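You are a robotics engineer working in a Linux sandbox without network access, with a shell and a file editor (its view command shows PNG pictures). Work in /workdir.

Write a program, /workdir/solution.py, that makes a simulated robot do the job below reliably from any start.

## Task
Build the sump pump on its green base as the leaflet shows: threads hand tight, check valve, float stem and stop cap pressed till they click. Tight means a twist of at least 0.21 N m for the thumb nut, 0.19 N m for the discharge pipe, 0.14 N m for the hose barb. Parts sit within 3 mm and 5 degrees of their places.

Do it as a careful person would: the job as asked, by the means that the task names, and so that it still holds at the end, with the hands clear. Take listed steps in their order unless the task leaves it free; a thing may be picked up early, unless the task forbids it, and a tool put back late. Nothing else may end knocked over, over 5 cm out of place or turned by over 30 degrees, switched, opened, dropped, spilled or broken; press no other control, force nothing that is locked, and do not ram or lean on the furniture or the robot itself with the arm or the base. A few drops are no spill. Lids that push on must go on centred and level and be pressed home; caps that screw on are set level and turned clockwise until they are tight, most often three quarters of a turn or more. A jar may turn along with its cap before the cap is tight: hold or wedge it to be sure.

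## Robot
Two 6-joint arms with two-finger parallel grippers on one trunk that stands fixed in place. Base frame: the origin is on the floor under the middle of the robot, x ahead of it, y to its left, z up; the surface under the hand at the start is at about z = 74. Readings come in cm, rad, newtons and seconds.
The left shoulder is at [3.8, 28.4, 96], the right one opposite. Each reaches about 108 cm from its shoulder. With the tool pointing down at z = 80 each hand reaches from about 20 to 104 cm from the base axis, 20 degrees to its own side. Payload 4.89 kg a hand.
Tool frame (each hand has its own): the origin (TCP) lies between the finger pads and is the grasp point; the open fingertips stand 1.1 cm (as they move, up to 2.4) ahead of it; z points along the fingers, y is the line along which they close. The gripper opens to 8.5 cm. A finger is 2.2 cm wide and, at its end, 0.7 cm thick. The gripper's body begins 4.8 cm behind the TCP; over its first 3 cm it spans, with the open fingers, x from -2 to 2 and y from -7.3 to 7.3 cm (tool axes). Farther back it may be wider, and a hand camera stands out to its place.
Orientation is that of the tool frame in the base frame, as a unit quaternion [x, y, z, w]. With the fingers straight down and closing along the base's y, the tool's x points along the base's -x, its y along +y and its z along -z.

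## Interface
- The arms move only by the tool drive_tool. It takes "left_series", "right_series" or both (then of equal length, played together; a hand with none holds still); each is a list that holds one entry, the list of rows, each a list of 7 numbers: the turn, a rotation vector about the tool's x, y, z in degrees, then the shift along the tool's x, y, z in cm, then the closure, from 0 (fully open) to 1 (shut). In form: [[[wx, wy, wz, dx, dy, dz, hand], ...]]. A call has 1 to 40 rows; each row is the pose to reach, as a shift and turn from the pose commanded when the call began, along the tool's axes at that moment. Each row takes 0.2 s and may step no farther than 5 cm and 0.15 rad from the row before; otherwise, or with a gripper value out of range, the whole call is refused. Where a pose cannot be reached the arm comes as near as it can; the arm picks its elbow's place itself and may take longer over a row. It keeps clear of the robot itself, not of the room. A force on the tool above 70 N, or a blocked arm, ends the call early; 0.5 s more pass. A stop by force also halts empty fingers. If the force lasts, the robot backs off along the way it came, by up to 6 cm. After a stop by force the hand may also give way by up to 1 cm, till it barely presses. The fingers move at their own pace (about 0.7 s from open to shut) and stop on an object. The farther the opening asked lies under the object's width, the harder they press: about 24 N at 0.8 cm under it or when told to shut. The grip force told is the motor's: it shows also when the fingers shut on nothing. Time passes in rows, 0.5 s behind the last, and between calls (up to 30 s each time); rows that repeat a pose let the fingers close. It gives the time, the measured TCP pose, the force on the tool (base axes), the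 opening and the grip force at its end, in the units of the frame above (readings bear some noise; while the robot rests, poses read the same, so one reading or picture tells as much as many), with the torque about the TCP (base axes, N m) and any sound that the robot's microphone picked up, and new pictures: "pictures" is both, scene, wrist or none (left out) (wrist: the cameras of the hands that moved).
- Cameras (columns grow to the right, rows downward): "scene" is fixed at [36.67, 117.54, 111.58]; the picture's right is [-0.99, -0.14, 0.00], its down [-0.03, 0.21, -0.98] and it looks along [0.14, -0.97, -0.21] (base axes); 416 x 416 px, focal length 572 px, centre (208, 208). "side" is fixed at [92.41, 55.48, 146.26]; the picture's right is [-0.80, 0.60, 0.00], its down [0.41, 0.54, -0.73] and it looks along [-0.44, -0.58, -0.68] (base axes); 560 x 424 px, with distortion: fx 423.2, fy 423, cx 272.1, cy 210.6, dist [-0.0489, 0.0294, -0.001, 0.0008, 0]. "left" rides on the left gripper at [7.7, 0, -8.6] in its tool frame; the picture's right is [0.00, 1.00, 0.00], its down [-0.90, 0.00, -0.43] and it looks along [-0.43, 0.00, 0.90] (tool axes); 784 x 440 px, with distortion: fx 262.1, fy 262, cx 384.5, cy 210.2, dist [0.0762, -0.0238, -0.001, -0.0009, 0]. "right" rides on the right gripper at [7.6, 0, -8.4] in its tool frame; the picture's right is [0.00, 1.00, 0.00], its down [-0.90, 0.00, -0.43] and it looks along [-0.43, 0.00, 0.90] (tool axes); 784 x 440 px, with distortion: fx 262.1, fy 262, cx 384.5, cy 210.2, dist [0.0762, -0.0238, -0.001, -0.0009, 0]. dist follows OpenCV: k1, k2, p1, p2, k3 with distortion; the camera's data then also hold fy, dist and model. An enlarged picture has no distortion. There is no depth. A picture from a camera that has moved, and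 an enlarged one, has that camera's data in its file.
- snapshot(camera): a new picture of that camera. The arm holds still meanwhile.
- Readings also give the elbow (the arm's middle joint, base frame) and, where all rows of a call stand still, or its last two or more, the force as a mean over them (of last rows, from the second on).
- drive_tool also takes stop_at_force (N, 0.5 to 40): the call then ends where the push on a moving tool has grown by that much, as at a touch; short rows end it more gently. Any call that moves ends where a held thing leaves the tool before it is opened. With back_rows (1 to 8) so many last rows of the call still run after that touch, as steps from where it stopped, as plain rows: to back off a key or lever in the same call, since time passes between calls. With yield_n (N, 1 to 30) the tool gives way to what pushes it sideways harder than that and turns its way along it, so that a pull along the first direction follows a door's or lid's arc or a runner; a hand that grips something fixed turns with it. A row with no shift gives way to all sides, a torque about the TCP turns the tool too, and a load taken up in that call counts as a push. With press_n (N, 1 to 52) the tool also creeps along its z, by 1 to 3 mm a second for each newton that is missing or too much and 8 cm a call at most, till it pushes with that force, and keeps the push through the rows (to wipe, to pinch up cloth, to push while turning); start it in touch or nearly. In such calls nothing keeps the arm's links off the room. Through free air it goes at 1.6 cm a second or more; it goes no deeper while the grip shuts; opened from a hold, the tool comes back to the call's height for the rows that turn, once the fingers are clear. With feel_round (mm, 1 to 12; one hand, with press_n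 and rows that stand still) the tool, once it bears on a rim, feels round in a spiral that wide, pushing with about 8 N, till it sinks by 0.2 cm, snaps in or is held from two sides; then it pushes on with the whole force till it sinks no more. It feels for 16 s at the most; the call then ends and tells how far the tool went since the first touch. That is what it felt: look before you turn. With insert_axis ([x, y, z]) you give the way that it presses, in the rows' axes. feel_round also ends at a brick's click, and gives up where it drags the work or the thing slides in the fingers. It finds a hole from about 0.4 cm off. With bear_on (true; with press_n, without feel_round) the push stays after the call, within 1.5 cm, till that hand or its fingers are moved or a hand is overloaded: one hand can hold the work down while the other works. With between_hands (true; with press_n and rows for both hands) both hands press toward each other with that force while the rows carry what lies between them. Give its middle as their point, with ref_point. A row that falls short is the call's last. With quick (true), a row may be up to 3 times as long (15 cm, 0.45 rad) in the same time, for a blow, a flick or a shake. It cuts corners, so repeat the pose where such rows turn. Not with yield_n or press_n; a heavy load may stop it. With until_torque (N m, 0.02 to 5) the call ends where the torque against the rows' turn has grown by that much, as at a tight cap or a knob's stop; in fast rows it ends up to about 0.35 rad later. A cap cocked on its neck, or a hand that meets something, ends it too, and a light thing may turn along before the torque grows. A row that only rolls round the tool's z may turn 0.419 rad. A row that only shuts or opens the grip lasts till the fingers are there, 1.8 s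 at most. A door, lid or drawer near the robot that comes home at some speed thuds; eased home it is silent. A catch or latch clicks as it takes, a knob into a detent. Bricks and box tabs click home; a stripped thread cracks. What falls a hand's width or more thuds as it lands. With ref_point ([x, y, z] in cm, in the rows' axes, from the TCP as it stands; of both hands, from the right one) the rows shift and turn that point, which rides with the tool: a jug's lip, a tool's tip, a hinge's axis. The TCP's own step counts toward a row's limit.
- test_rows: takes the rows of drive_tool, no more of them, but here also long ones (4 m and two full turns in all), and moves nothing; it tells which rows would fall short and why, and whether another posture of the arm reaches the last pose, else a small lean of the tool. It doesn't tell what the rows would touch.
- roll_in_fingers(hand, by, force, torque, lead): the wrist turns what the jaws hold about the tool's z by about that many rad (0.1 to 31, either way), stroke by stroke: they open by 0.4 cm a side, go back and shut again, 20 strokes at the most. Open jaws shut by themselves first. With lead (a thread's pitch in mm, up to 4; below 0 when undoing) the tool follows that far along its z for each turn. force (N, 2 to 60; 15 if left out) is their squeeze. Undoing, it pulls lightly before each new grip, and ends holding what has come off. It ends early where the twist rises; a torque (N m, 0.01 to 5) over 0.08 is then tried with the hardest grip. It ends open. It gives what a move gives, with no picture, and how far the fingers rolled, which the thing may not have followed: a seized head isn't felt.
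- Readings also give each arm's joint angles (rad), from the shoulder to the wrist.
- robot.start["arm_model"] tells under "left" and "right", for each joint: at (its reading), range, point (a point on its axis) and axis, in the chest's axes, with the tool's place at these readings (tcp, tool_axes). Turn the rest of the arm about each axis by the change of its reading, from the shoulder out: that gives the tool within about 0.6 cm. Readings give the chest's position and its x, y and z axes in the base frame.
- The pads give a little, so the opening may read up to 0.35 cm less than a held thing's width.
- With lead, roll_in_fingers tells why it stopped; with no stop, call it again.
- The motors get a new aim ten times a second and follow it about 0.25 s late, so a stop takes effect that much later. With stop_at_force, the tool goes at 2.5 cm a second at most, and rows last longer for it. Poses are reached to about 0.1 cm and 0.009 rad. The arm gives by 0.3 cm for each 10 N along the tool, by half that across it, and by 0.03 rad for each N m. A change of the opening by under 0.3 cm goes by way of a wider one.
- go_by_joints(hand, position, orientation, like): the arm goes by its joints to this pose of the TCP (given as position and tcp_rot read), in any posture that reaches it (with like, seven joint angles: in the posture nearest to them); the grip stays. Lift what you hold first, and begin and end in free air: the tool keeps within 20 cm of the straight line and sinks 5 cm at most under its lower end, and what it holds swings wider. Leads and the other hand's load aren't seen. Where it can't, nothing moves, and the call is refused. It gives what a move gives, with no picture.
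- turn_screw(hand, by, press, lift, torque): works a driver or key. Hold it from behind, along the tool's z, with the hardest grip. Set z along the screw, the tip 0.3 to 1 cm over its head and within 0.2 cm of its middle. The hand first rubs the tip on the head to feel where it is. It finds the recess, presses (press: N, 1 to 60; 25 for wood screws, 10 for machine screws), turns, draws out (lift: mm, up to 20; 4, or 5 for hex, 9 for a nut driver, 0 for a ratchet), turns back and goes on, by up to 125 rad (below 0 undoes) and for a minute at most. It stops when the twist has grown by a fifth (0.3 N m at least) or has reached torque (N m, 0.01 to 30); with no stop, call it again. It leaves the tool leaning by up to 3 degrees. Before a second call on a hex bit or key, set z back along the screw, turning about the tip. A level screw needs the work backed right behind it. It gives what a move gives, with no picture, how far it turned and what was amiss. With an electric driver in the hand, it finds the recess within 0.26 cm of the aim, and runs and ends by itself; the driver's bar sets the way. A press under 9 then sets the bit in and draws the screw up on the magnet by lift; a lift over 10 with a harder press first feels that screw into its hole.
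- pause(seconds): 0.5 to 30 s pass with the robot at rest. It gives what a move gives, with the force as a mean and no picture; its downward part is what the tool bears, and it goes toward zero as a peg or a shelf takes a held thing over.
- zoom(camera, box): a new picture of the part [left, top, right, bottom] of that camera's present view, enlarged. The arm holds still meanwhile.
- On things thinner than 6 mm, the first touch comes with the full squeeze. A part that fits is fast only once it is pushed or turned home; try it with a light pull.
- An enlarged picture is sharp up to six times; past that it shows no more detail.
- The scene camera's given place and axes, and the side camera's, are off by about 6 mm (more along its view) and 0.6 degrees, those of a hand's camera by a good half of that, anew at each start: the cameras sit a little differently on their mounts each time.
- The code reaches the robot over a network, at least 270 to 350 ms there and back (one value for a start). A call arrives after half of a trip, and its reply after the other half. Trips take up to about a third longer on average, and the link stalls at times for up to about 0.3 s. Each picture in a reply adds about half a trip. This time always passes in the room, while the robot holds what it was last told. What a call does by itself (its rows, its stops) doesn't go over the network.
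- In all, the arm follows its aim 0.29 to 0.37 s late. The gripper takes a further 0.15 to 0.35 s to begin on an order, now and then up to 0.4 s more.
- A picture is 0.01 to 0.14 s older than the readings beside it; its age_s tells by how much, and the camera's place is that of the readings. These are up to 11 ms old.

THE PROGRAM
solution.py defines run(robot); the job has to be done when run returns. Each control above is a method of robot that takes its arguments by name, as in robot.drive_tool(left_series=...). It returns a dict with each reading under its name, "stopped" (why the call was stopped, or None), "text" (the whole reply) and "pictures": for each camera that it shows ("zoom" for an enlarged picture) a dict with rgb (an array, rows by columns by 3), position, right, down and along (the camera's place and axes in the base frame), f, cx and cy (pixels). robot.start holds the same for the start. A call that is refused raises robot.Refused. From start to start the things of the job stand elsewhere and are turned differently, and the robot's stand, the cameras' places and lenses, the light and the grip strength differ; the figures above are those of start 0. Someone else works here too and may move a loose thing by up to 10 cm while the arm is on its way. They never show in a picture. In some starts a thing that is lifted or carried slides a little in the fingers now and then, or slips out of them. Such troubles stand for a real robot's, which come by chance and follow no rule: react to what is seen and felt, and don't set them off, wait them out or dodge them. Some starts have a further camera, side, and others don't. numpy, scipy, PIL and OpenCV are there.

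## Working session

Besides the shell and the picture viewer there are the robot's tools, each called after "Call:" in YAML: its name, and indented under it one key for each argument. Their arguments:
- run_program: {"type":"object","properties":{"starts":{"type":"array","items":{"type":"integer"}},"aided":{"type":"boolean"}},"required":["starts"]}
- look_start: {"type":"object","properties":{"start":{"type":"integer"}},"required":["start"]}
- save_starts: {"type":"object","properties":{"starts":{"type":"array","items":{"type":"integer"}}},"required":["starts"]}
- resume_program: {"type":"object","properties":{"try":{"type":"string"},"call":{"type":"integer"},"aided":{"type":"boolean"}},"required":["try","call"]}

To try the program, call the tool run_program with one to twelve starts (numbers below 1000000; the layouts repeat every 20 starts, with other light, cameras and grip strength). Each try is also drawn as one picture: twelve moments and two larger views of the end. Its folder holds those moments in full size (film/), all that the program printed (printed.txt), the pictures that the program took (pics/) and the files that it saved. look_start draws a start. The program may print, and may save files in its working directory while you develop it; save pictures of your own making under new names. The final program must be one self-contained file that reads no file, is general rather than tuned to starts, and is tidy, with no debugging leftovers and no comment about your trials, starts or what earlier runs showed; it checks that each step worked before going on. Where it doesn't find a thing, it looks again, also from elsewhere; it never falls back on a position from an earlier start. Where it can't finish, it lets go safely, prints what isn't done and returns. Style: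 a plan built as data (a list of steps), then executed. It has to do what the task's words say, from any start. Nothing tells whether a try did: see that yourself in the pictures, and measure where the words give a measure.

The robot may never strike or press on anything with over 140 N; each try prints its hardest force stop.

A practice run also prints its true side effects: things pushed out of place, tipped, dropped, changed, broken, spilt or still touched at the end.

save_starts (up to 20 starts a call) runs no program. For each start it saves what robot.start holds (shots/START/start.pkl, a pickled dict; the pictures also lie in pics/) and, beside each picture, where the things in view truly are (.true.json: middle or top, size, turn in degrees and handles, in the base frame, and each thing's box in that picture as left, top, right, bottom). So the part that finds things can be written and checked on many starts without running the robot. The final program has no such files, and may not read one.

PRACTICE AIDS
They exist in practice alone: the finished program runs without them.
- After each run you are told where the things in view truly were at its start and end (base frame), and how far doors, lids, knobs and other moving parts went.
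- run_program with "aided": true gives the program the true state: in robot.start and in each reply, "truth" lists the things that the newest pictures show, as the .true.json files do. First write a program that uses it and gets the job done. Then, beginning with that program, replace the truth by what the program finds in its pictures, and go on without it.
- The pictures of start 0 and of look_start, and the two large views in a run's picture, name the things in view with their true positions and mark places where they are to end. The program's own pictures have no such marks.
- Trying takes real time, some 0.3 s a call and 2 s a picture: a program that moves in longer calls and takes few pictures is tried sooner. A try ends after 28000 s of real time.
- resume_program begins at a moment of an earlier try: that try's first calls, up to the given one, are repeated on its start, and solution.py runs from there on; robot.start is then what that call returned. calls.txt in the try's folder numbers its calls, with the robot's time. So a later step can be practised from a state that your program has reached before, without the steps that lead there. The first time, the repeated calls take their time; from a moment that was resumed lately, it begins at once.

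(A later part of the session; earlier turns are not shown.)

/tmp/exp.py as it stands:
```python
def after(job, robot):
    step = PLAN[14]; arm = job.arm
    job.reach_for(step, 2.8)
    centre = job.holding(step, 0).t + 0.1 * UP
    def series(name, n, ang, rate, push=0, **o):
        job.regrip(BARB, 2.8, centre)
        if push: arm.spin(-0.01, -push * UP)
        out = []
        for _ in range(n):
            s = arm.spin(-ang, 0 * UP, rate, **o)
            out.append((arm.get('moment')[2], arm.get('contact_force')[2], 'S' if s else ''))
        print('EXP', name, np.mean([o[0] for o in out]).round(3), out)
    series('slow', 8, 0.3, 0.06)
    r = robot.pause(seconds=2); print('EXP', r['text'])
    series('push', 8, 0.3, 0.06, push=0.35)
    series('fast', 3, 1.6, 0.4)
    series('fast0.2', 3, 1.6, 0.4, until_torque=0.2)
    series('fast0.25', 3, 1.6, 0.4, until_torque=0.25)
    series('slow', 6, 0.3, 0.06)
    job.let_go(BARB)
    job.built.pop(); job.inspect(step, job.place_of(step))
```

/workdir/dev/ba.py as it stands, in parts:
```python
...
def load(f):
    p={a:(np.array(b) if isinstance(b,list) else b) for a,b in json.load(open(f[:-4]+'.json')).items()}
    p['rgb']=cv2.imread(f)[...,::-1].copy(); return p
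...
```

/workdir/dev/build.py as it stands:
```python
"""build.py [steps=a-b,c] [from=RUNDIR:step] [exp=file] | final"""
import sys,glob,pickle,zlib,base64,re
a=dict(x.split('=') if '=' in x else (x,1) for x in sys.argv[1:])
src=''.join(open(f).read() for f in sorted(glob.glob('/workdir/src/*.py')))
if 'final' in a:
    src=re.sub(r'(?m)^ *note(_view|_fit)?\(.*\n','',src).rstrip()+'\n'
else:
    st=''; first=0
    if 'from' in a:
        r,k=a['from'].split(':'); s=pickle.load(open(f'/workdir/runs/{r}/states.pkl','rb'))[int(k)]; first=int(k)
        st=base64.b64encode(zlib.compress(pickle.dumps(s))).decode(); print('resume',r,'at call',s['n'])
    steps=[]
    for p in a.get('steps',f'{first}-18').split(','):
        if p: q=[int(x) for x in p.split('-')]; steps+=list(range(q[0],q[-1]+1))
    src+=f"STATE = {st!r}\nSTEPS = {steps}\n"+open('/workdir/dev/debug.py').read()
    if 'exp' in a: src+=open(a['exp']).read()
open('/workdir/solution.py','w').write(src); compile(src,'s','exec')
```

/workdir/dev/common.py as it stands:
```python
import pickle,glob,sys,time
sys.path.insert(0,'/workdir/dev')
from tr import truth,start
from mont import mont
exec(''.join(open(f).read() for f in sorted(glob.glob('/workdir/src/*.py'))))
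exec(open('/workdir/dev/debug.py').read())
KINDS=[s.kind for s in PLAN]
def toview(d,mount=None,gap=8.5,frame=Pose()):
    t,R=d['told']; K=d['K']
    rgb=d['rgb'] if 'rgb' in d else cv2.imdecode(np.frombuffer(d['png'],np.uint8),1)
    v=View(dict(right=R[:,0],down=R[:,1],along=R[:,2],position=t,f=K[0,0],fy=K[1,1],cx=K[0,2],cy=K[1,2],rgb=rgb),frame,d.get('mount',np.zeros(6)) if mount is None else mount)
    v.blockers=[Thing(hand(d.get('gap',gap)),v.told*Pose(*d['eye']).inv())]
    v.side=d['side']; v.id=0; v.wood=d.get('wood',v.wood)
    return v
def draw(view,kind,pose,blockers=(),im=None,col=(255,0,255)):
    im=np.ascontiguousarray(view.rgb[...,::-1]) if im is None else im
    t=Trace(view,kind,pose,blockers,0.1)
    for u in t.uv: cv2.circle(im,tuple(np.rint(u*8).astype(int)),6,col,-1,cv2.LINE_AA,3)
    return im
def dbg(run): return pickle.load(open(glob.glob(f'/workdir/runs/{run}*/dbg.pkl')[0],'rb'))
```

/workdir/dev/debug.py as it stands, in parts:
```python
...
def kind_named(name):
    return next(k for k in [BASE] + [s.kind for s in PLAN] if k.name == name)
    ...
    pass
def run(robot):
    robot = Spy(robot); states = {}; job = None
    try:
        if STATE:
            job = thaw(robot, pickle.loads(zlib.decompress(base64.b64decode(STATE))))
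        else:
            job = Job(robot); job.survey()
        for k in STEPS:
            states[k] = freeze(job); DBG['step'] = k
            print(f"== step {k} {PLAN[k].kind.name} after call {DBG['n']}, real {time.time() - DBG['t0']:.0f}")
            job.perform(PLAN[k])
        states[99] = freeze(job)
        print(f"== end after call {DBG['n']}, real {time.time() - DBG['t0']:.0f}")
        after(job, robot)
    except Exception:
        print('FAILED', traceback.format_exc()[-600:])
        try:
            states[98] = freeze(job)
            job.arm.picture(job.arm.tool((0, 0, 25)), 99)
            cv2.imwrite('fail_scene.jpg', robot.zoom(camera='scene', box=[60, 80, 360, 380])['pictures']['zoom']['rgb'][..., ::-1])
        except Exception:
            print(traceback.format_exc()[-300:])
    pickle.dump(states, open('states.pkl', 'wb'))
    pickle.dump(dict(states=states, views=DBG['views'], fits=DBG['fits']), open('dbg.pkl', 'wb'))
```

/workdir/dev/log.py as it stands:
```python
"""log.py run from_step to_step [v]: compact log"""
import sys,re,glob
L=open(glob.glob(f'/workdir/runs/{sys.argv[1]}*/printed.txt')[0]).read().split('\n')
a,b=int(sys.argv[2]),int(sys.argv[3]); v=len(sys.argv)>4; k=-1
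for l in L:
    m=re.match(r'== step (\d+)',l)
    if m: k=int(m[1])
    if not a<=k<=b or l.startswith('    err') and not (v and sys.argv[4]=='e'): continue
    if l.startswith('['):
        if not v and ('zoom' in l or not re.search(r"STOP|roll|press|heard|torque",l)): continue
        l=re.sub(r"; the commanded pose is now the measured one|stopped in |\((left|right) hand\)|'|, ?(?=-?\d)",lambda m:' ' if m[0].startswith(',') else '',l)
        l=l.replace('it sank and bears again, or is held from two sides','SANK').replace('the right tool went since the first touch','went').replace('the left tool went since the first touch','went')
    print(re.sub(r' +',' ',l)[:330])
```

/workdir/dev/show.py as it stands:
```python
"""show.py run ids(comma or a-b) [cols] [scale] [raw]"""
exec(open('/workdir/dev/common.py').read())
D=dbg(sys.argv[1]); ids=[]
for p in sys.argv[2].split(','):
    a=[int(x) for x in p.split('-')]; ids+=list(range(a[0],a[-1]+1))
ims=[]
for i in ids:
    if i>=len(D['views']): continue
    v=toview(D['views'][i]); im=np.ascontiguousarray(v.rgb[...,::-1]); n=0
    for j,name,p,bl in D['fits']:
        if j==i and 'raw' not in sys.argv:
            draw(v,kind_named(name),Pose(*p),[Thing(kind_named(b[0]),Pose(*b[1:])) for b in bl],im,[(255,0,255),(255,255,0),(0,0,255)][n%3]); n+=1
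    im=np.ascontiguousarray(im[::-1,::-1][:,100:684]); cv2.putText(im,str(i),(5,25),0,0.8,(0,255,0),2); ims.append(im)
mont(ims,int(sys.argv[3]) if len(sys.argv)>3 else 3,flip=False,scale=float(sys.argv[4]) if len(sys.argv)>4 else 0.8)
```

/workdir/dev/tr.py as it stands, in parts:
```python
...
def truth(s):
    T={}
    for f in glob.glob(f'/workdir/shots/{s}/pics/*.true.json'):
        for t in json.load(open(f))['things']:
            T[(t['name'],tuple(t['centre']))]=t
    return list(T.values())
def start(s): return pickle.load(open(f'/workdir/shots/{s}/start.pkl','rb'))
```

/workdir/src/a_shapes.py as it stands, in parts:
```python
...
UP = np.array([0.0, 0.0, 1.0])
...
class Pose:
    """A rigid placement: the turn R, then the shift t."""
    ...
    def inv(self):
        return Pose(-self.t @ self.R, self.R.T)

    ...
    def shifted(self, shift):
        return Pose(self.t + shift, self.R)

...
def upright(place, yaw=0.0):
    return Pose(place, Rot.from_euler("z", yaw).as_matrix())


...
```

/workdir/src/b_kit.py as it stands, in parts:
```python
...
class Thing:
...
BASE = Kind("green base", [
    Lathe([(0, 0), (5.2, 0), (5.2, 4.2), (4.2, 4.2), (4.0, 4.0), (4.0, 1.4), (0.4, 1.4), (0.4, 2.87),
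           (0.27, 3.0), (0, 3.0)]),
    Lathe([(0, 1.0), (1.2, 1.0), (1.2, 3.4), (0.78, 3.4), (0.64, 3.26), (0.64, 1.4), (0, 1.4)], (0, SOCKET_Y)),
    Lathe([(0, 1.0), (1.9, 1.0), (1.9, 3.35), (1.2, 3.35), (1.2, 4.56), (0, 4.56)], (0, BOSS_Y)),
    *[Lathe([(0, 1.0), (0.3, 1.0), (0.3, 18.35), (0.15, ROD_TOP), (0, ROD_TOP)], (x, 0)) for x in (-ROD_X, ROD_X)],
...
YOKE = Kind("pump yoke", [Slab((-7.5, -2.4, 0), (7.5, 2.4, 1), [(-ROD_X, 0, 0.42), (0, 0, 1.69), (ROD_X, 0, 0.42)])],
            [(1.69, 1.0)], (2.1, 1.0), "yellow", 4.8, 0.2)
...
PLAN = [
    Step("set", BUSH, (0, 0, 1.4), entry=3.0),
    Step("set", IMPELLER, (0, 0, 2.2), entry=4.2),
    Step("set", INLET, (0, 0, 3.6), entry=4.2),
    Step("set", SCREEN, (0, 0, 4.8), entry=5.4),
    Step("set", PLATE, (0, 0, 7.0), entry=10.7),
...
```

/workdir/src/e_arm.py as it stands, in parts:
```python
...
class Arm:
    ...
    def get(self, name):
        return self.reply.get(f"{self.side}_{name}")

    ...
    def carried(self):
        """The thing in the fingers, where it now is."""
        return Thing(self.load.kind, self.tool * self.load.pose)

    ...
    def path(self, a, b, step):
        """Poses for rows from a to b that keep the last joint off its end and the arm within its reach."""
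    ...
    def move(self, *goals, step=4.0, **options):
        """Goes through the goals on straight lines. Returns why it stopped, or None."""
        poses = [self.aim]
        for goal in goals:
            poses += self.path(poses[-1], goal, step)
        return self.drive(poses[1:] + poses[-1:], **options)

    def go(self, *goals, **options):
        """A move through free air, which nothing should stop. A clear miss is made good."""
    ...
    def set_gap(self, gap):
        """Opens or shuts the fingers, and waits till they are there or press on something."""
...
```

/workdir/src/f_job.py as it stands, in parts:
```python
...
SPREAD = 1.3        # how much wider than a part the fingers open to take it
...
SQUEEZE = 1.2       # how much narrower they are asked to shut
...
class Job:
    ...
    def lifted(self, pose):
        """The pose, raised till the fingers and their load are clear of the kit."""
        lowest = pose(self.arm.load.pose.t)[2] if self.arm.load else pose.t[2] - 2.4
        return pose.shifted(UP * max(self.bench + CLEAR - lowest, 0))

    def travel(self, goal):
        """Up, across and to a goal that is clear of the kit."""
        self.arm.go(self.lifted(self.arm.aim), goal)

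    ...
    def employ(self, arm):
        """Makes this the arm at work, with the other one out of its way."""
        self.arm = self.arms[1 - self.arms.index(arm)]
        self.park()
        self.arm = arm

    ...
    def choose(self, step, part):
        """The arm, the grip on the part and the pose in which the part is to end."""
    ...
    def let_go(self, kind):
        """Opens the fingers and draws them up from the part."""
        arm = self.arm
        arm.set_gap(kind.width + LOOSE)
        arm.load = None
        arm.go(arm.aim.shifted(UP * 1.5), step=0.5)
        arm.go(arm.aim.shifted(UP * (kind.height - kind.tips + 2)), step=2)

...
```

Call:
run_program:
  starts: [22,25,28]

```text
start 22: the program ran to its end; ended at 411 s after 197 calls; force stops 0; side effects: none; picture: runs/019_start22/film.png
truly, at the start (base frame, cm): thrust bush middle [34.7, 7.9, 74.4], turned -111.0 degrees; impeller middle [36.8, 20.5, 78.2], turned -92.0 degrees; inlet plate middle [51.0, 30.7, 75.3], turned -92.0 degrees; intake screen middle [38.0, 30.4, 75.4], turned -93.0 degrees; seal plate middle [66.4, 33.7, 75.4], turned 149.0 degrees; shaft seal middle [51.0, -22.9, 74.6], turned -80.0 degrees; pump motor middle [35.5, -9.2, 79.0], turned 89.0 degrees; pump yoke middle [43.4, 4.9, 74.5], turned -13.0 degrees; float spacer middle [44.5, -14.4, 75.5], turned 64.0 degrees; float middle [41.9, -22.7, 76.5], turned 35.0 degrees; thumb nut middle [60.4, -14.3, 74.7], turned -28.0 degrees; thumb nut middle [69.6, 12.6, 74.7], turned 22.0 degrees; discharge pipe middle [72.6, -15.3, 78.2], turned 178.0 degrees; check valve middle [53.1, -12.4, 77.0], turned -65.0 degrees; hose barb middle [46.0, -8.0, 76.5], turned 8.0 degrees; float stem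 middle [65.1, -22.7, 82.3], turned -94.0 degrees
truly, at the end (base frame, cm): thrust bush middle [57.5, 5.5, 75.8], turned -126.0 degrees; impeller middle [57.5, 5.5, 80.4], turned -107.0 degrees; inlet plate middle [57.5, 5.5, 78.8], turned -122.0 degrees; intake screen middle [57.5, 5.5, 80.2], turned -123.0 degrees; seal plate middle [57.5, 5.5, 82.3], turned 120.0 degrees; shaft seal middle [57.4, 5.5, 82.9], turned -66.0 degrees; pump motor middle [57.4, 5.5, 87.3], turned 89.0 degrees; pump yoke middle [43.4, 4.9, 74.5], turned -13.0 degrees; float spacer middle [44.5, -14.4, 75.5], turned 64.0 degrees; float middle [41.9, -22.7, 76.5], turned 35.0 degrees; thumb nut middle [60.4, -14.3, 74.7], turned -28.0 degrees; thumb nut middle [69.6, 12.6, 74.7], turned 22.0 degrees; discharge pipe middle [72.6, -15.3, 78.2], turned 178.0 degrees; check valve middle [53.1, -12.4, 77.0], turned -65.0 degrees; hose barb middle [46.0, -8.0, 76.5], turned 8.0 degrees; float stem middle [65.1, -22.7, 82.3], turned -94.0 degrees
4.06/0.1   (6.2s)
    err [-0.   -0.02  0.09] [-0.32 -0.03  0.06]
[180] t=377.7 drive r 3  p=[57.5, 9.15, 99.89] F=[0.6, -0.2, 0.6] M=[0.05, 0.01, 0.02] gap=4.06/0.0   (1.7s)
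    err [-0.    0.01  0.13] [-0.29 -0.17 -0.03]
[181] zoom v61 (1.5s)
    label -2.01 179
    TROUBLE the label of the motor is not to be seen
[182] t=381.9 drive r 14  p=[52.75, 5.49, 99.38] F=[-1.1, -0.4, -0.8] M=[-0.04, -0.03, 0.0] gap=4.06/0.0   (4.4s)
    err [ 0.06  0.05 -0.02] [ 0.02 -0.15 -0.08]
[183] zoom v62 (1.9s)
    label 0.0 -180
[184] t=386.1 drive r 14  p=[57.51, 1.93, 99.86] F=[-0.1, 0.0, -0.4] M=[-0.02, -0.01, -0.03] gap=4.06/0.0   (4.3s)
    err [0.02 0.07 0.12] [ 0.11  0.02 -0.13]
[185] zoom v63 (1.5s)
    label 0.0 -159
[186] t=392.1 drive r 23  p=[57.48, 8.6, 99.86] F=[0.0, 0.0, -0.4] M=[-0.02, 0.01, -0.01] gap=4.06/0.1   (6.7s)
    err [-0.02  0.06  0.14] [ 0.03 -0.15 -0.01]
[187] t=393.7 drive r 3  p=[57.47, 9.1, 99.76] F=[0.1, 1.2, -0.1] M=[-0.01, 0.01, 0.0] gap=4.06/0.1   (1.8s)
    err [-0.03 -0.02  0.04] [-0.11 -0.14  0.21]
[188] zoom v64 (1.5s)
    label -1.65 178
    TROUBLE the label of the motor is not to be seen
[189] t=397.9 drive r 14  p=[52.68, 5.55, 99.4] F=[0.4, -0.1, 0.1] M=[-0.02, 0.02, 0.01] gap=4.06/0.1   (4.6s)
    err [-0.    0.06  0.02] [0.23 0.08 0.07]
[190] zoom v65 (1.5s)
    label 0.0 -180
[191] t=402.2 drive r 14  p=[57.49, 1.9, 99.83] F=[-0.1, 0.2, -0.2] M=[-0.01, 0.01, 0.02] gap=4.06/0.1   (4.4s)
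    err [-0.02  0.03  0.07] [-0.05 -0.12 -0.31]
[192] zoom v66 (1.8s)
    label 0.0 -159
[193] t=408.2 drive r 23  p=[57.51, 8.52, 99.87] F=[0.3, 0.7, -0.7] M=[0.01, 0.0, -0.01] gap=4.06/0.0   (6.7s)
    err [ 0.   -0.06  0.12] [-0.04 -0.27 -0.16]
[194] t=409.7 drive r 3  p=[57.5, 9.16, 99.8] F=[0.6, -0.1, 0.7] M=[0.01, -0.02, 0.01] gap=4.06/0.1   (1.9s)
    err [-0.01  0.    0.05] [-0.03 -0.08  0.04]
[195] zoom v67 (1.5s)
    label -2.33 177
    TROUBLE the label of the motor is not to be seen
FAILED Traceback (most recent call last):
  File "solution.py", line 1297, in run
    job.perform(PLAN[k])
    ~~~~~~~~~~~^^^^^^^^^
  File "solution.py", line 1227, in perform
    return {"face": self.face, "tighten": self.tighten}.get(step.how, self.fit)(step)
           ~~~~~~~~~~~~~~~~~~~~~~~~~~~~~~~~~~~~~~~~~~~~~~~~~~~~~~~~~~~~~~~~~~~~^^^^^^
  File "solution.py", line 1204, in face
    raise Trouble("the label of the motor is not to be seen")
<run_path>.Trouble: the label of the motor is not to be seen

[196] zoom v68 (1.6s)
[197] zoom v69 (1.1s)

start 25: the program ran to its end; ended at 462 s after 212 calls; force stops 4, the hardest at 104 N; side effects: sp yoke is still touched; picture: runs/019_start25/film.png
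truly, at the start (base frame, cm): thrust bush middle [53.2, 21.0, 74.4], turned -164.0 degrees; impeller middle [37.5, 16.5, 78.2], turned 98.0 degrees; inlet plate middle [56.1, 32.0, 75.3], turned -104.0 degrees; intake screen middle [36.5, 31.9, 75.4], turned -90.0 degrees; seal plate middle [71.2, 27.7, 75.4], turned -90.0 degrees; shaft seal middle [69.4, -0.4, 74.6], turned -126.0 degrees; pump motor middle [37.1, -13.4, 79.0], turned 83.0 degrees; pump yoke middle [38.5, 1.7, 74.5], turned -23.0 degrees; float spacer middle [67.2, -13.0, 75.5], turned 10.0 degrees; float middle [36.1, -27.3, 76.5], turned 149.0 degrees; thumb nut middle [47.2, 6.0, 74.7], turned 102.0 degrees; thumb nut middle [69.0, -7.8, 74.7], turned -21.0 degrees; discharge pipe middle [51.0, -22.2, 78.2], turned -105.0 degrees; check valve middle [55.5, -14.6, 77.0], turned -91.0 degrees; hose barb middle [47.8, -11.1, 76.5], turned -159.0 degrees; float stem middle [63.8, -22.1, 82.3], turned -88.0 degrees
truly, at the end (base frame, cm): thrust bush middle [57.5, 5.5, 75.8], turned 179.0 degrees; impeller middle [57.5, 5.5, 80.4], turned 81.0 degrees; inlet plate middle [57.5, 5.5, 78.8], turned -134.0 degrees; intake screen middle [57.5, 5.5, 80.2], turned -119.0 degrees; seal plate middle [57.5, 5.5, 82.3], turned -119.0 degrees; shaft seal middle [57.5, 5.5, 82.9], turned -133.0 degrees; pump motor middle [57.5, 5.5, 87.3], turned -92.0 degrees; pump yoke middle [57.4, 5.5, 91.3], turned -92.0 degrees; float spacer middle [67.2, -13.0, 75.5], turned 10.0 degrees; float middle [36.1, -27.3, 76.5], turned 149.0 degrees; thumb nut middle [47.2, 6.0, 74.7], turned 102.0 degrees; thumb nut middle [69.0, -7.8, 74.7], turned -21.0 degrees; discharge pipe middle [51.0, -22.2, 78.2], turned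 -105.0 degrees; check valve middle [55.5, -14.6, 77.0], turned -91.0 degrees; hose barb middle [47.8, -11.1, 76.5], turned -159.0 degrees; float stem middle [63.8, -22.1, 82.3], turned -88.0 degrees
w the measured one
    choose right 46.17 take -45.0 leave 45.0 lean 0.0 slack 29.7 23.2 room 0.05 1.86
[205] t=452.8 drive r 11  p=[47.3, 5.96, 97.85] F=[0.0, 0.3, -1.1] M=[0.01, 0.03, 0.03] gap=4.3/0.1  ['stops so far: 2, the hardest at 78 N'] (6.3s)
    err [ 0.1  -0.    0.02] [-0.29  0.49  0.06]
[206] zoom v68 (1.5s)
    look thumb nut 0.66 [ 0.01 -0.04  0.  ]
[207] t=455.8 drive r 6  p=[47.19, 6.2, 88.04] F=[-4.7, 1.2, 3.4] M=[0.05, -0.18, 0.09] gap=4.2/0.0 STOP stopped in row 6 (right hand): the force on the tool passed its limit at 104 N (the readings are from after the stop); the commanded pose is now the measured one ['stops so far: 3, the hardest at 104 N'] (5.0s)
    err [-0.    0.26  7.78] [ 2.1  -3.34  0.02]
    TROUBLE the right arm was stopped: stopped in row 6 (right hand): the force on the tool passed its limit at 104 N (the readings are from after the stop); the commanded pose is now the measured one
    choose right 45.6 take -45.0 leave 45.0 lean 0.0 slack 29.7 23.2 room 0.06 1.86
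[208] t=458.1 drive r 5  p=[47.14, 6.0, 97.97] F=[0.0, -0.1, -0.3] M=[0.01, -0.04, -0.01] gap=4.31/0.1  ['stops so far: 3, the hardest at 104 N'] (4.6s)
    err [-0.05  0.06  0.15] [-0.29  0.49  0.17]
[209] zoom v69 (1.4s)
    look thumb nut 0.66 [-0.01  0.03  0.  ]
[210] t=461.0 drive r 6  p=[47.12, 6.11, 87.98] F=[-6.1, 0.3, 3.8] M=[0.06, -0.19, 0.06] gap=4.27/0.1 STOP stopped in row 6 (right hand): the force on the tool passed its limit at 97 N (the readings are from after the stop); the commanded pose is now the measured one ['stops so far: 4, the hardest at 104 N'] (6.4s)
    err [-0.09  0.17  7.76] [ 1.76 -3.57  0.02]
    TROUBLE the right arm was stopped: stopped in row 6 (right hand): the force on the tool passed its limit at 97 N (the readings are from after the stop); the commanded pose is now the measured one
FAILED  fit
    seat = self.bring(step, self.take(step))
                            ~~~~~~~~~^^^^^^
  File "solution.py", line 1027, in take
    arm.go((part.pose * hold).shifted(UP * (kind.height - kind.tips + 2.5)))
    ~~~~~~^^^^^^^^^^^^^^^^^^^^^^^^^^^^^^^^^^^^^^^^^^^^^^^^^^^^^^^^^^^^^^^^^^
  File "solution.py", line 734, in go
    raise Trouble(f"the {self.side} arm was stopped: {stopped}")
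<run_path>.Trouble: the right arm was stopped: stopped in row 6 (right hand): the force on the tool passed its limit at 97 N (the readings are from after the stop); the commanded pose is now the measured one

[211] zoom v70 (2.3s)
[212] zoom v71 (2.8s)

start 28: the program ran to its end; ended at 165 s after 64 calls; force stops 0; side effects: none; picture: runs/019_start28/film.png
truly, at the start (base frame, cm): thrust bush middle [49.5, 17.9, 74.4], turned -174.0 degrees; impeller middle [38.1, 16.4, 78.2], turned -89.0 degrees; inlet plate middle [51.9, 26.8, 75.3], turned 93.0 degrees; intake screen middle [39.5, 27.0, 75.4], turned -90.0 degrees; seal plate middle [66.1, 25.6, 75.4], turned 34.0 degrees; shaft seal middle [31.8, 12.0, 74.6], turned 105.0 degrees; pump motor middle [35.0, -17.6, 79.0], turned 139.0 degrees; pump yoke middle [38.0, 3.8, 74.5], turned 3.0 degrees; float spacer middle [68.4, -2.3, 75.5], turned 64.0 degrees; float middle [45.7, -18.2, 76.5], turned 9.0 degrees; thumb nut middle [45.0, -8.6, 74.7], turned -109.0 degrees; thumb nut middle [45.9, -2.3, 74.7], turned -89.0 degrees; discharge pipe middle [55.2, -19.4, 78.2], turned -174.0 degrees; check valve middle [47.9, -28.1, 77.0], turned -1.0 degrees; hose barb middle [69.5, 6.7, 76.5], turned -80.0 degrees; float stem middle [62.7, -18.6, 82.3], turned -84.0 degrees
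truly, at the end (base frame, cm): thrust bush middle [57.4, 0.5, 75.8], turned 171.0 degrees; impeller middle [38.3, 16.0, 78.2], turned -91.0 degrees; inlet plate middle [51.9, 26.8, 75.3], turned 93.0 degrees; intake screen middle [39.5, 27.0, 75.4], turned -90.0 degrees; seal plate middle [66.1, 25.6, 75.4], turned 34.0 degrees; shaft seal middle [31.8, 12.0, 74.6], turned 105.0 degrees; pump motor middle [35.0, -17.6, 79.0], turned 139.0 degrees; pump yoke middle [38.0, 3.8, 74.5], turned 3.0 degrees; float spacer middle [68.4, -2.3, 75.5], turned 64.0 degrees; float middle [45.7, -18.2, 76.5], turned 9.0 degrees; thumb nut middle [45.0, -8.6, 74.7], turned -109.0 degrees; thumb nut middle [45.9, -2.3, 74.7], turned -89.0 degrees; discharge pipe middle [55.2, -19.4, 78.2], turned -174.0 degrees; check valve middle [47.9, -28.1, 77.0], turned -1.0 degrees; hose barb middle [69.5, 6.7, 76.5], turned -80.0 degrees; float stem middle [62.7, -18.6, 82.3], turned -84.0 degrees
[52] zoom v19 (2.4s)
    inspect (0.99, 207.0) [ 0.    0.03 -0.13] 0.52
== step 1 impeller after call 52, real 321
    choose left 0.68 take -30.0 leave -45.0 lean 0.0 slack 51.4 25.6 room 4.13 1.94
[53] t=145.2 drive r 20  p=[45.13, -51.72, 110.21] F=[-0.1, 1.0, 0.3] M=[0.0, -0.04, -0.01] gap=4.04/0.0   (6.4s)
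    err [0.3  0.18 0.2 ] [-0.23  0.23  0.35]
[54] t=149.5 drive l 12  p=[37.84, 16.34, 97.81] F=[0.0, -0.4, -0.2] M=[0.03, 0.02, -0.01] gap=2.31/0.0   (5.6s)
    err [-0.21 -0.02 -0.07] [-0.08  0.14 -0.13]
[55] zoom v20 (1.7s)
    look impeller 0.8 [0.02 0.04 0.  ]
[56] t=152.1 drive l 4  p=[38.06, 16.37, 87.34] F=[-0.2, -1.1, -0.3] M=[-0.02, 0.03, -0.01] gap=2.31/0.0   (2.1s)
    err [-0.01 -0.03 -0.07] [-0.08  0.14 -0.13]
[57] zoom v21 (2.0s)
    look impeller 0.84 [ 0.02 -0.02  0.  ]
[58] t=156.7 drive l 14 {'stop_at_force': 5} p=[38.17, 16.35, 81.29] F=[-0.8, 0.0, 0.2] M=[0.01, -0.01, -0.02] gap=2.31/0.1   (4.0s)
    err [ 0.08 -0.07  0.02] [-0.08  0.14 -0.13]
[59] t=158.2 drive l 2 {'stop_at_force': 5} p=[38.06, 16.4, 81.01] F=[-0.8, -0.3, 0.0] M=[-0.01, -0.01, 0.0] gap=2.31/0.2   (2.2s)
    err [-0.03 -0.02 -0.01] [-0.08  0.14 -0.13]
[60] t=160.1 drive l 2  p=[38.06, 16.4, 81.02] F=[-0.03, -0.07, -0.01] M=[0.0, 0.02, -0.01] gap=1.01/40.3   (2.3s)
    err [-0.03 -0.02  0.  ] [-0.08  0.14 -0.13]
[61] zoom v22 (2.3s)
    look impeller 0.75 [-0.02 -0.04  0.  ]
    held [-0.05 -0.02  0.02]
[62] t=163.4 drive l 14  p=[42.14, 13.13, 102.64] F=[0.3, -0.7, 0.2] M=[0.01, 0.04, -0.01] gap=0.0/28.8 STOP stopped in row 10 (left hand): the held thing left the tool; the commanded pose is now the measured one ['heard: thud'] (4.8s)
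    err [-15.33  12.59   0.12] [ 0.03 -0.01 11.65]
    TROUBLE the left arm was stopped: stopped in row 10 (left hand): the held thing left the tool; the commanded pose is now the measured one
FAILED n fit
    seat = self.bring(step, self.take(step))
  File "solution.py", line 1067, in bring
    self.travel(self.lifted(seat * arm.load.pose.inv()))
    ~~~~~~~~~~~^^^^^^^^^^^^^^^^^^^^^^^^^^^^^^^^^^^^^^^^^
  File "solution.py", line 922, in travel
    self.arm.go(self.lifted(self.arm.aim), goal)
    ~~~~~~~~~~~^^^^^^^^^^^^^^^^^^^^^^^^^^^^^^^^^
  File "solution.py", line 734, in go
    raise Trouble(f"the {self.side} arm was stopped: {stopped}")
<run_path>.Trouble: the left arm was stopped: stopped in row 10 (left hand): the held thing left the tool; the commanded pose is now the measured one

[63] zoom v23 (2.4s)
[64] zoom v24 (1.5s)
```

```bash
cd /workdir; python dev/log.py 019_start25 5 9 | cut -c1-210 | head -60; python dev/show.py 019_start22 56-58 3 0.7
```

```text
== step 5 shaft seal after call 125, real 617
 choose left 0.18 take -15.0 leave -30.0 lean 0.0 slack 16.3 28.2 room 2.28 2.27
 look shaft seal 0.65 [-0.07 -0.01 0. ]
 look shaft seal 0.79 [0.08 0.01 0. ]
 look shaft seal 0.6 [-0. 0. 0.]
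 held [-0.04 -0.02 -0.09]
 in hand 0.65 0.85 moved [-0.17 -0. 0.29] [0.27 2.97 0. ]
 in hand 0.8 0.75 moved [ 0.02 0. -0.01] [ 0.1 0.29 -0. ]
 seat 0.8 310 [ 0.02 -0.07 0. ]
 over [-0.04 0.05 2.89]
 lowered [0.05 0.02 0.99]
 inspect (0.85, 181.0) [ 0.01 0.01 -0.05] 0.13
== step 6 pump motor after call 143, real 674
 choose left 0.31 take -45.0 leave -15.0 lean 0.0 slack 27.9 26.0 room 7.37 4.35
 look pump motor 0.79 [-0.03 0.13 0. ]
 look pump motor 0.73 [-0.01 0.01 0. ]
 look pump motor 0.51 [ 0.04 -0.05 0. ]
 held [ 0.04 -0.04 0.05]
 in hand 0.67 0.76 moved [-0.05 -0.03 -0.04] [ 0.16 -0.47 -0. ]
 in hand 0.64 0.71 moved [-0.07 -0.01 -0.07] [ 0.07 -0.68 0. ]
 seat 0.66 382 [-0.02 0. 0. ]
 over [-0.02 -0.01 2.88]
[157] t=350.7 drive l 14 {stop_at_force: 8} p=[57.53 5.44 92.34] F=[-0.2 0.1 -7.7] M=[-0.01 0.0 -0.01] gap=3.18/21.7 STOP row 14 : force; ROW (12.5s)
 lowered [-0.02 -0.01 -0.01]
 inspect (0.77, 510.0) [ 0.02 -0.01 0.05] 0.29
== step 7 pump motor after call 161, real 739
 label 0.0 -180
 label 0.0 -157
 label 6.93 -158
[174] t=385.8 drive l 13 {until_torque: 0.2} p=[57.54 5.45 92.23] F=[0.9 -1.0 -0.6] M=[-0.01 0.0 -0.09] gap=3.16/21.9 (22.6s)
 label 32.12 0
== step 8 pump yoke after call 179, real 812
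 choose left 0.43 take 67.0 leave 0.0 lean 0.0 slack 41.2 26.1 room 5.14 4.89
 look pump yoke 0.89 [-0.02 0.09 0. ]
 look pump yoke 0.82 [0.03 0.06 0. ]
 look pump yoke 0.65 [0.13 0.03 0. ]
 held [-0.03 -0.04 -0.02]
 in hand 0.77 0.81 moved [ 0.01 0.01 -0.04] [-0.07 0.31 0. ]
 in hand 0.79 0.86 moved [ 0.01 0.01 -0.05] [-0.01 0.42 0. ]
 seat 0.62 153 [-0.02 0. 0. ]
 over [0.06 0.01 3.23]
 lowered [ 0.07 -0.03 -0.02]
 inspect (0.96, 254.0) [0.07 0.02 0.07] 0.48
== step 9 thumb nut after call 197, real 882
 choose right 45.82 take 135.0 leave 45.0 lean 0.0 slack 29.7 23.2 room 0.06 1.86
 look thumb nut 0.71 [-0.01 0.06 0. ]
[201] t=440.8 drive r 6 p=[47.2 6.28 88.08] F=[-4.9 -0.2 4.2] M=[0.05 -0.18 0.09] gap=4.28/0.0 STOP row 6 : the force on the tool passed its limit at 78 N (the readings are from after the stop) [stops so far: 1
 TROUBLE the right arm was stopped: stopped in row 6 (right hand): the force on the tool passed its limit at 78 N (the readings are from after the stop); the commanded pose is now the measured one
 choose right 46.34 take -0.0 leave 45.0 lean 0.0 slack 29.7 23.2 room 0.04 1.86
 look thumb nut 0.73 [ 0.01 -0.02 0. ]
[204] t=449.3 drive r 6 p=[47.1 5.93 84.23] F=[-0.6 -0.6 0.8] M=[0.03 -0.12 0.01] gap=4.3/0.1 STOP row 6 : the force on the tool passed its limit at 70 N (the readings are from after the stop) [stops so far: 2,
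 TROUBLE the right arm was stopped: stopped in row 6 (right hand): the force on the tool passed its limit at 70 N (the readings are from after the stop); the commanded pose is now the measured one
 choose right 46.17 take -45.0 leave 45.0 lean 0.0 slack 29.7 23.2 room 0.05 1.86
 look thumb nut 0.66 [ 0.01 -0.04 0. ]
[207] t=455.8 drive r 6 p=[47.19 6.2 88.04] F=[-4.7 1.2 3.4] M=[0.05 -0.18 0.09] gap=4.2/0.0 STOP row 6 : the force on the tool passed its limit at 104 N (the readings are from after the stop) [stops so far: 3,
 TROUBLE the right arm was stopped: stopped in row 6 (right hand): the force on the tool passed its limit at 104 N (the readings are from after the stop); the commanded pose is now the measured one
 choose right 45.6 take -45.0 leave 45.0 lean 0.0 slack 29.7 23.2 room 0.06 1.86
 look thumb nut 0.66 [-0.01 0.03 0. ]
[210] t=461.0 drive r 6 p=[47.12 6.11 87.98] F=[-6.1 0.3 3.8] M=[0.06 -0.19 0.06] gap=4.27/0.1 STOP row 6 : the force on the tool passed its limit at 97 N (the readings are from after the stop) [stops so far: 4
 TROUBLE the right arm was stopped: stopped in row 6 (right hand): the force on the tool passed its limit at 97 N (the readings are from after the stop); the commanded pose is now the measured one
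```

View /tmp/a.png

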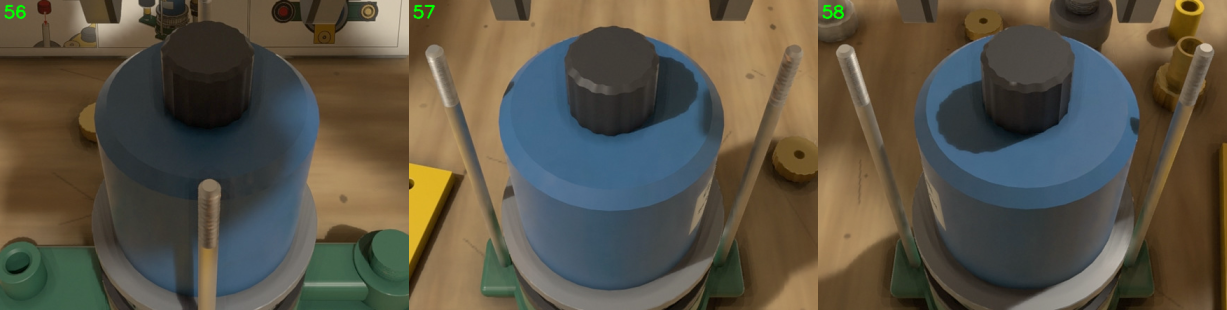

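```bash
cd /workdir; python - <<'E'
import pickle
b=pickle.load(open('dev/bases.pkl','rb'))
print(b)
E
cat dev/tr.py; python - <<'E'
import pickle
s=pickle.load(open('/workdir/shots/8/start.pkl','rb')); print([k for k in s if 'truth' in k])
E
grep -n "truth" runs/00[3-9]*/solution.py | head
```

```text
{0: (np.float64(67.40000000000032), np.float64(0.9999999999999085), np.float64(0.0)), 1: (np.float64(62.40000000000025), np.float64(-4.600000000000072), np.float64(0.008726646259971648)), 2: (np.float64(57.20000000000017), np.float64(5.599999999999891), np.float64(-0.008726646259971648)), 3: (np.float64(62.70000000000025), np.float64(-10.000000000000053), np.float64(0.0)), 4: (np.float64(62.40000000000025), np.float64(5.099999999999895), np.float64(0.0)), 5: (np.float64(57.300000000000175), np.float64(5.999999999999892), np.float64(0.0)), 6: (np.float64(57.10000000000017), np.float64(-4.1000000000000725), np.float64(0.0)), 7: (np.float64(62.200000000000244), np.float64(10.39999999999988), np.float64(0.0)), 8: (np.float64(57.400000000000176), np.float64(0.29999999999991145), np.float64(0.0)), 9: (np.float64(57.70000000000019), np.float64(0.6999999999999109), np.float64(0.008726646259971648)), 10: (np.float64(62.10000000000024), np.float64(0.19999999999991136), np.float64(0.008726646259971648)), 11: (np.float64(57.20000000000017), np.float64(0.29999999999991145), np.float64(0.0)), 12: (np.float64(67.00000000000031), np.float64(0.49999999999991074), np.float64(-0.008726646259971648)), 13: (np.float64(62.60000000000025), np.float64(-4.700000000000072), np.float64(0.0)), 14: (np.float64(62.10000000000024), np.float64(0.5999999999999108), np.float64(0.0)), 15: (np.float64(57.20000000000017), np.float64(-4.100000000000078), np.float64(0.008726646259971648)), 16: (np.float64(62.10000000000024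), np.float64(10.799999999999873), np.float64(0.0)), 17: (np.float64(57.00000000000017), np.float64(-4.000000000000073), np.float64(0.0)), 18: (np.float64(72.40000000000039), np.float64(5.7999999999998915), np.float64(0.0)), 19: (np.float64(67.40000000000032), np.float64(0.09999999999991127), np.float64(0.0))}
import json,glob,pickle,numpy as np
def truth(s):
    T={}
    for f in glob.glob(f'/workdir/shots/{s}/pics/*.true.json'):
        for t in json.load(open(f))['things']:
            T[(t['name'],tuple(t['centre']))]=t
    return list(T.values())
def start(s): return pickle.load(open(f'/workdir/shots/{s}/start.pkl','rb'))
[]
runs/004_start0/solution.py:28:    print([t['name'] for t in rep['truth']] if isinstance(rep['truth'],list) else rep['truth'])
runs/005_start0/solution.py:38:    T={t['name']:t for t in robot.start['truth']}
runs/008_start0/solution.py:38:    T={t['name']:t for t in robot.start['truth']}
runs/008_start0/solution.py:50:        log[tag]={k:v for k,v in rep.items() if k not in('pictures','truth')}
runs/009_start0/solution.py:39:    T={t['name']:t for t in robot.start['truth']}
runs/009_start0/solution.py:52:        log[tag]={k:v for k,v in rep.items() if k not in('pictures','truth')}
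```

```bash
cd /workdir; python - <<'E'
import pickle,sys
sys.path.insert(0,'dev')
from tr import truth
b=pickle.load(open('dev/bases.pkl','rb'))
L=[]
for s in range(20):
    L.append(((round(b[s][0],1).item(),round(b[s][1],1).item()),[(t['name'],t['centre'],t['yaw']) for t in truth(s)]))
pickle.dump(L,open('dev/layouts.pkl','wb'))
open('/tmp/exp.py','w').write('LAYOUTS = '+repr(L)+'''
def run(robot):
    T = robot.start['truth']
    base, things = max(LAYOUTS, key=lambda l: sum(any(t['name'] == n and np.linalg.norm(np.subtract(t['centre'], c)) < 0.3 for n, c, y in l[1]) for t in T))
    job = Job(robot); job.base = Thing(BASE, Pose((*base, 74))); job.leaflet = base[0] + 17.5
    for n, c, y in things:
        k = kind_named(n); job.loose.append(Thing(k, upright((c[0], c[1], 74 + k.rests_at), np.radians(y + 90) if k is YOKE else 0)))
    global note
    note = lambda *a: None
    def see(arm, name, near):
        r = robot.snapshot(camera=arm.side)
        c = [t for t in r['truth'] if t['name'] == name]
        return (min(c, key=lambda t: np.linalg.norm(np.subtract(t['centre'], near))) if c else None), r
    done = []
    for step in PLAN:
        kind = step.kind
        part = next((p for p in job.loose if p.kind is kind and p not in done), None)
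        if not step.entry or part is None: continue
        done.append(part)
        try:
            arm, hold, seat = job.choose(step, part); job.employ(arm)
            arm.opening = kind.width + SPREAD
            job.travel(job.lifted(part.pose * hold))
            arm.go((part.pose * hold).shifted(UP * 0.3)); arm.go(part.pose * hold)
            arm.set_gap(kind.width - SQUEEZE)
            if not -0.45 < arm.gap - kind.width < 0.3:
                print(kind.name, 'MISSED', arm.gap); arm.set_gap(kind.width + SPREAD); continue
            arm.load = Thing(kind, arm.tool.inv() * part.pose); t0 = arm.reply['time_s']; f = arm.get('finger_force')
            try:
                job.travel(job.lifted(seat * arm.load.pose.inv()))
                t, r = see(arm, kind.name, arm.carried.middle)
                d = (np.array(t['centre']) - arm.carried.middle) @ arm.tool.R if t else None
                if t is None or abs(d).max() > 0.3 or t['tilt'] > 1: print(kind.name, 'SLID', d, t and t['tilt'])
                job.travel(job.lifted(part.pose * hold)); arm.go((part.pose * hold).shifted(UP * 1.5))
                arm.move(part.pose * hold, step=0.5, stop_at_force=5); job.let_go(kind)
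            except Trouble as e:
                print(kind.name, 'DROP', str(e)[:90], arm.reply.get('heard'), 'dt', round(arm.reply['time_s'] - t0, 1), 'hand moved', arm.tool.t - (part.pose * hold).t, 'grip', f)
                arm.load = None; arm.set_gap(6)
                r = robot.pause(seconds=2); print('  heard', r.get('heard'))
                t, r = see(arm, kind.name, part.middle)
                print('  from', part.middle, 'to', t)
                cv2.imwrite(f'drop_{kind.name[:5]}.jpg', r['pictures'][arm.side]['rgb'][..., ::-1])
        except Trouble as e:
            print(kind.name, 'trouble', str(e)[:80]); job.arm.load = None
    print('grip', f)
''')
E
python dev/build.py exp=/tmp/exp.py
```

```text
(no output)
```

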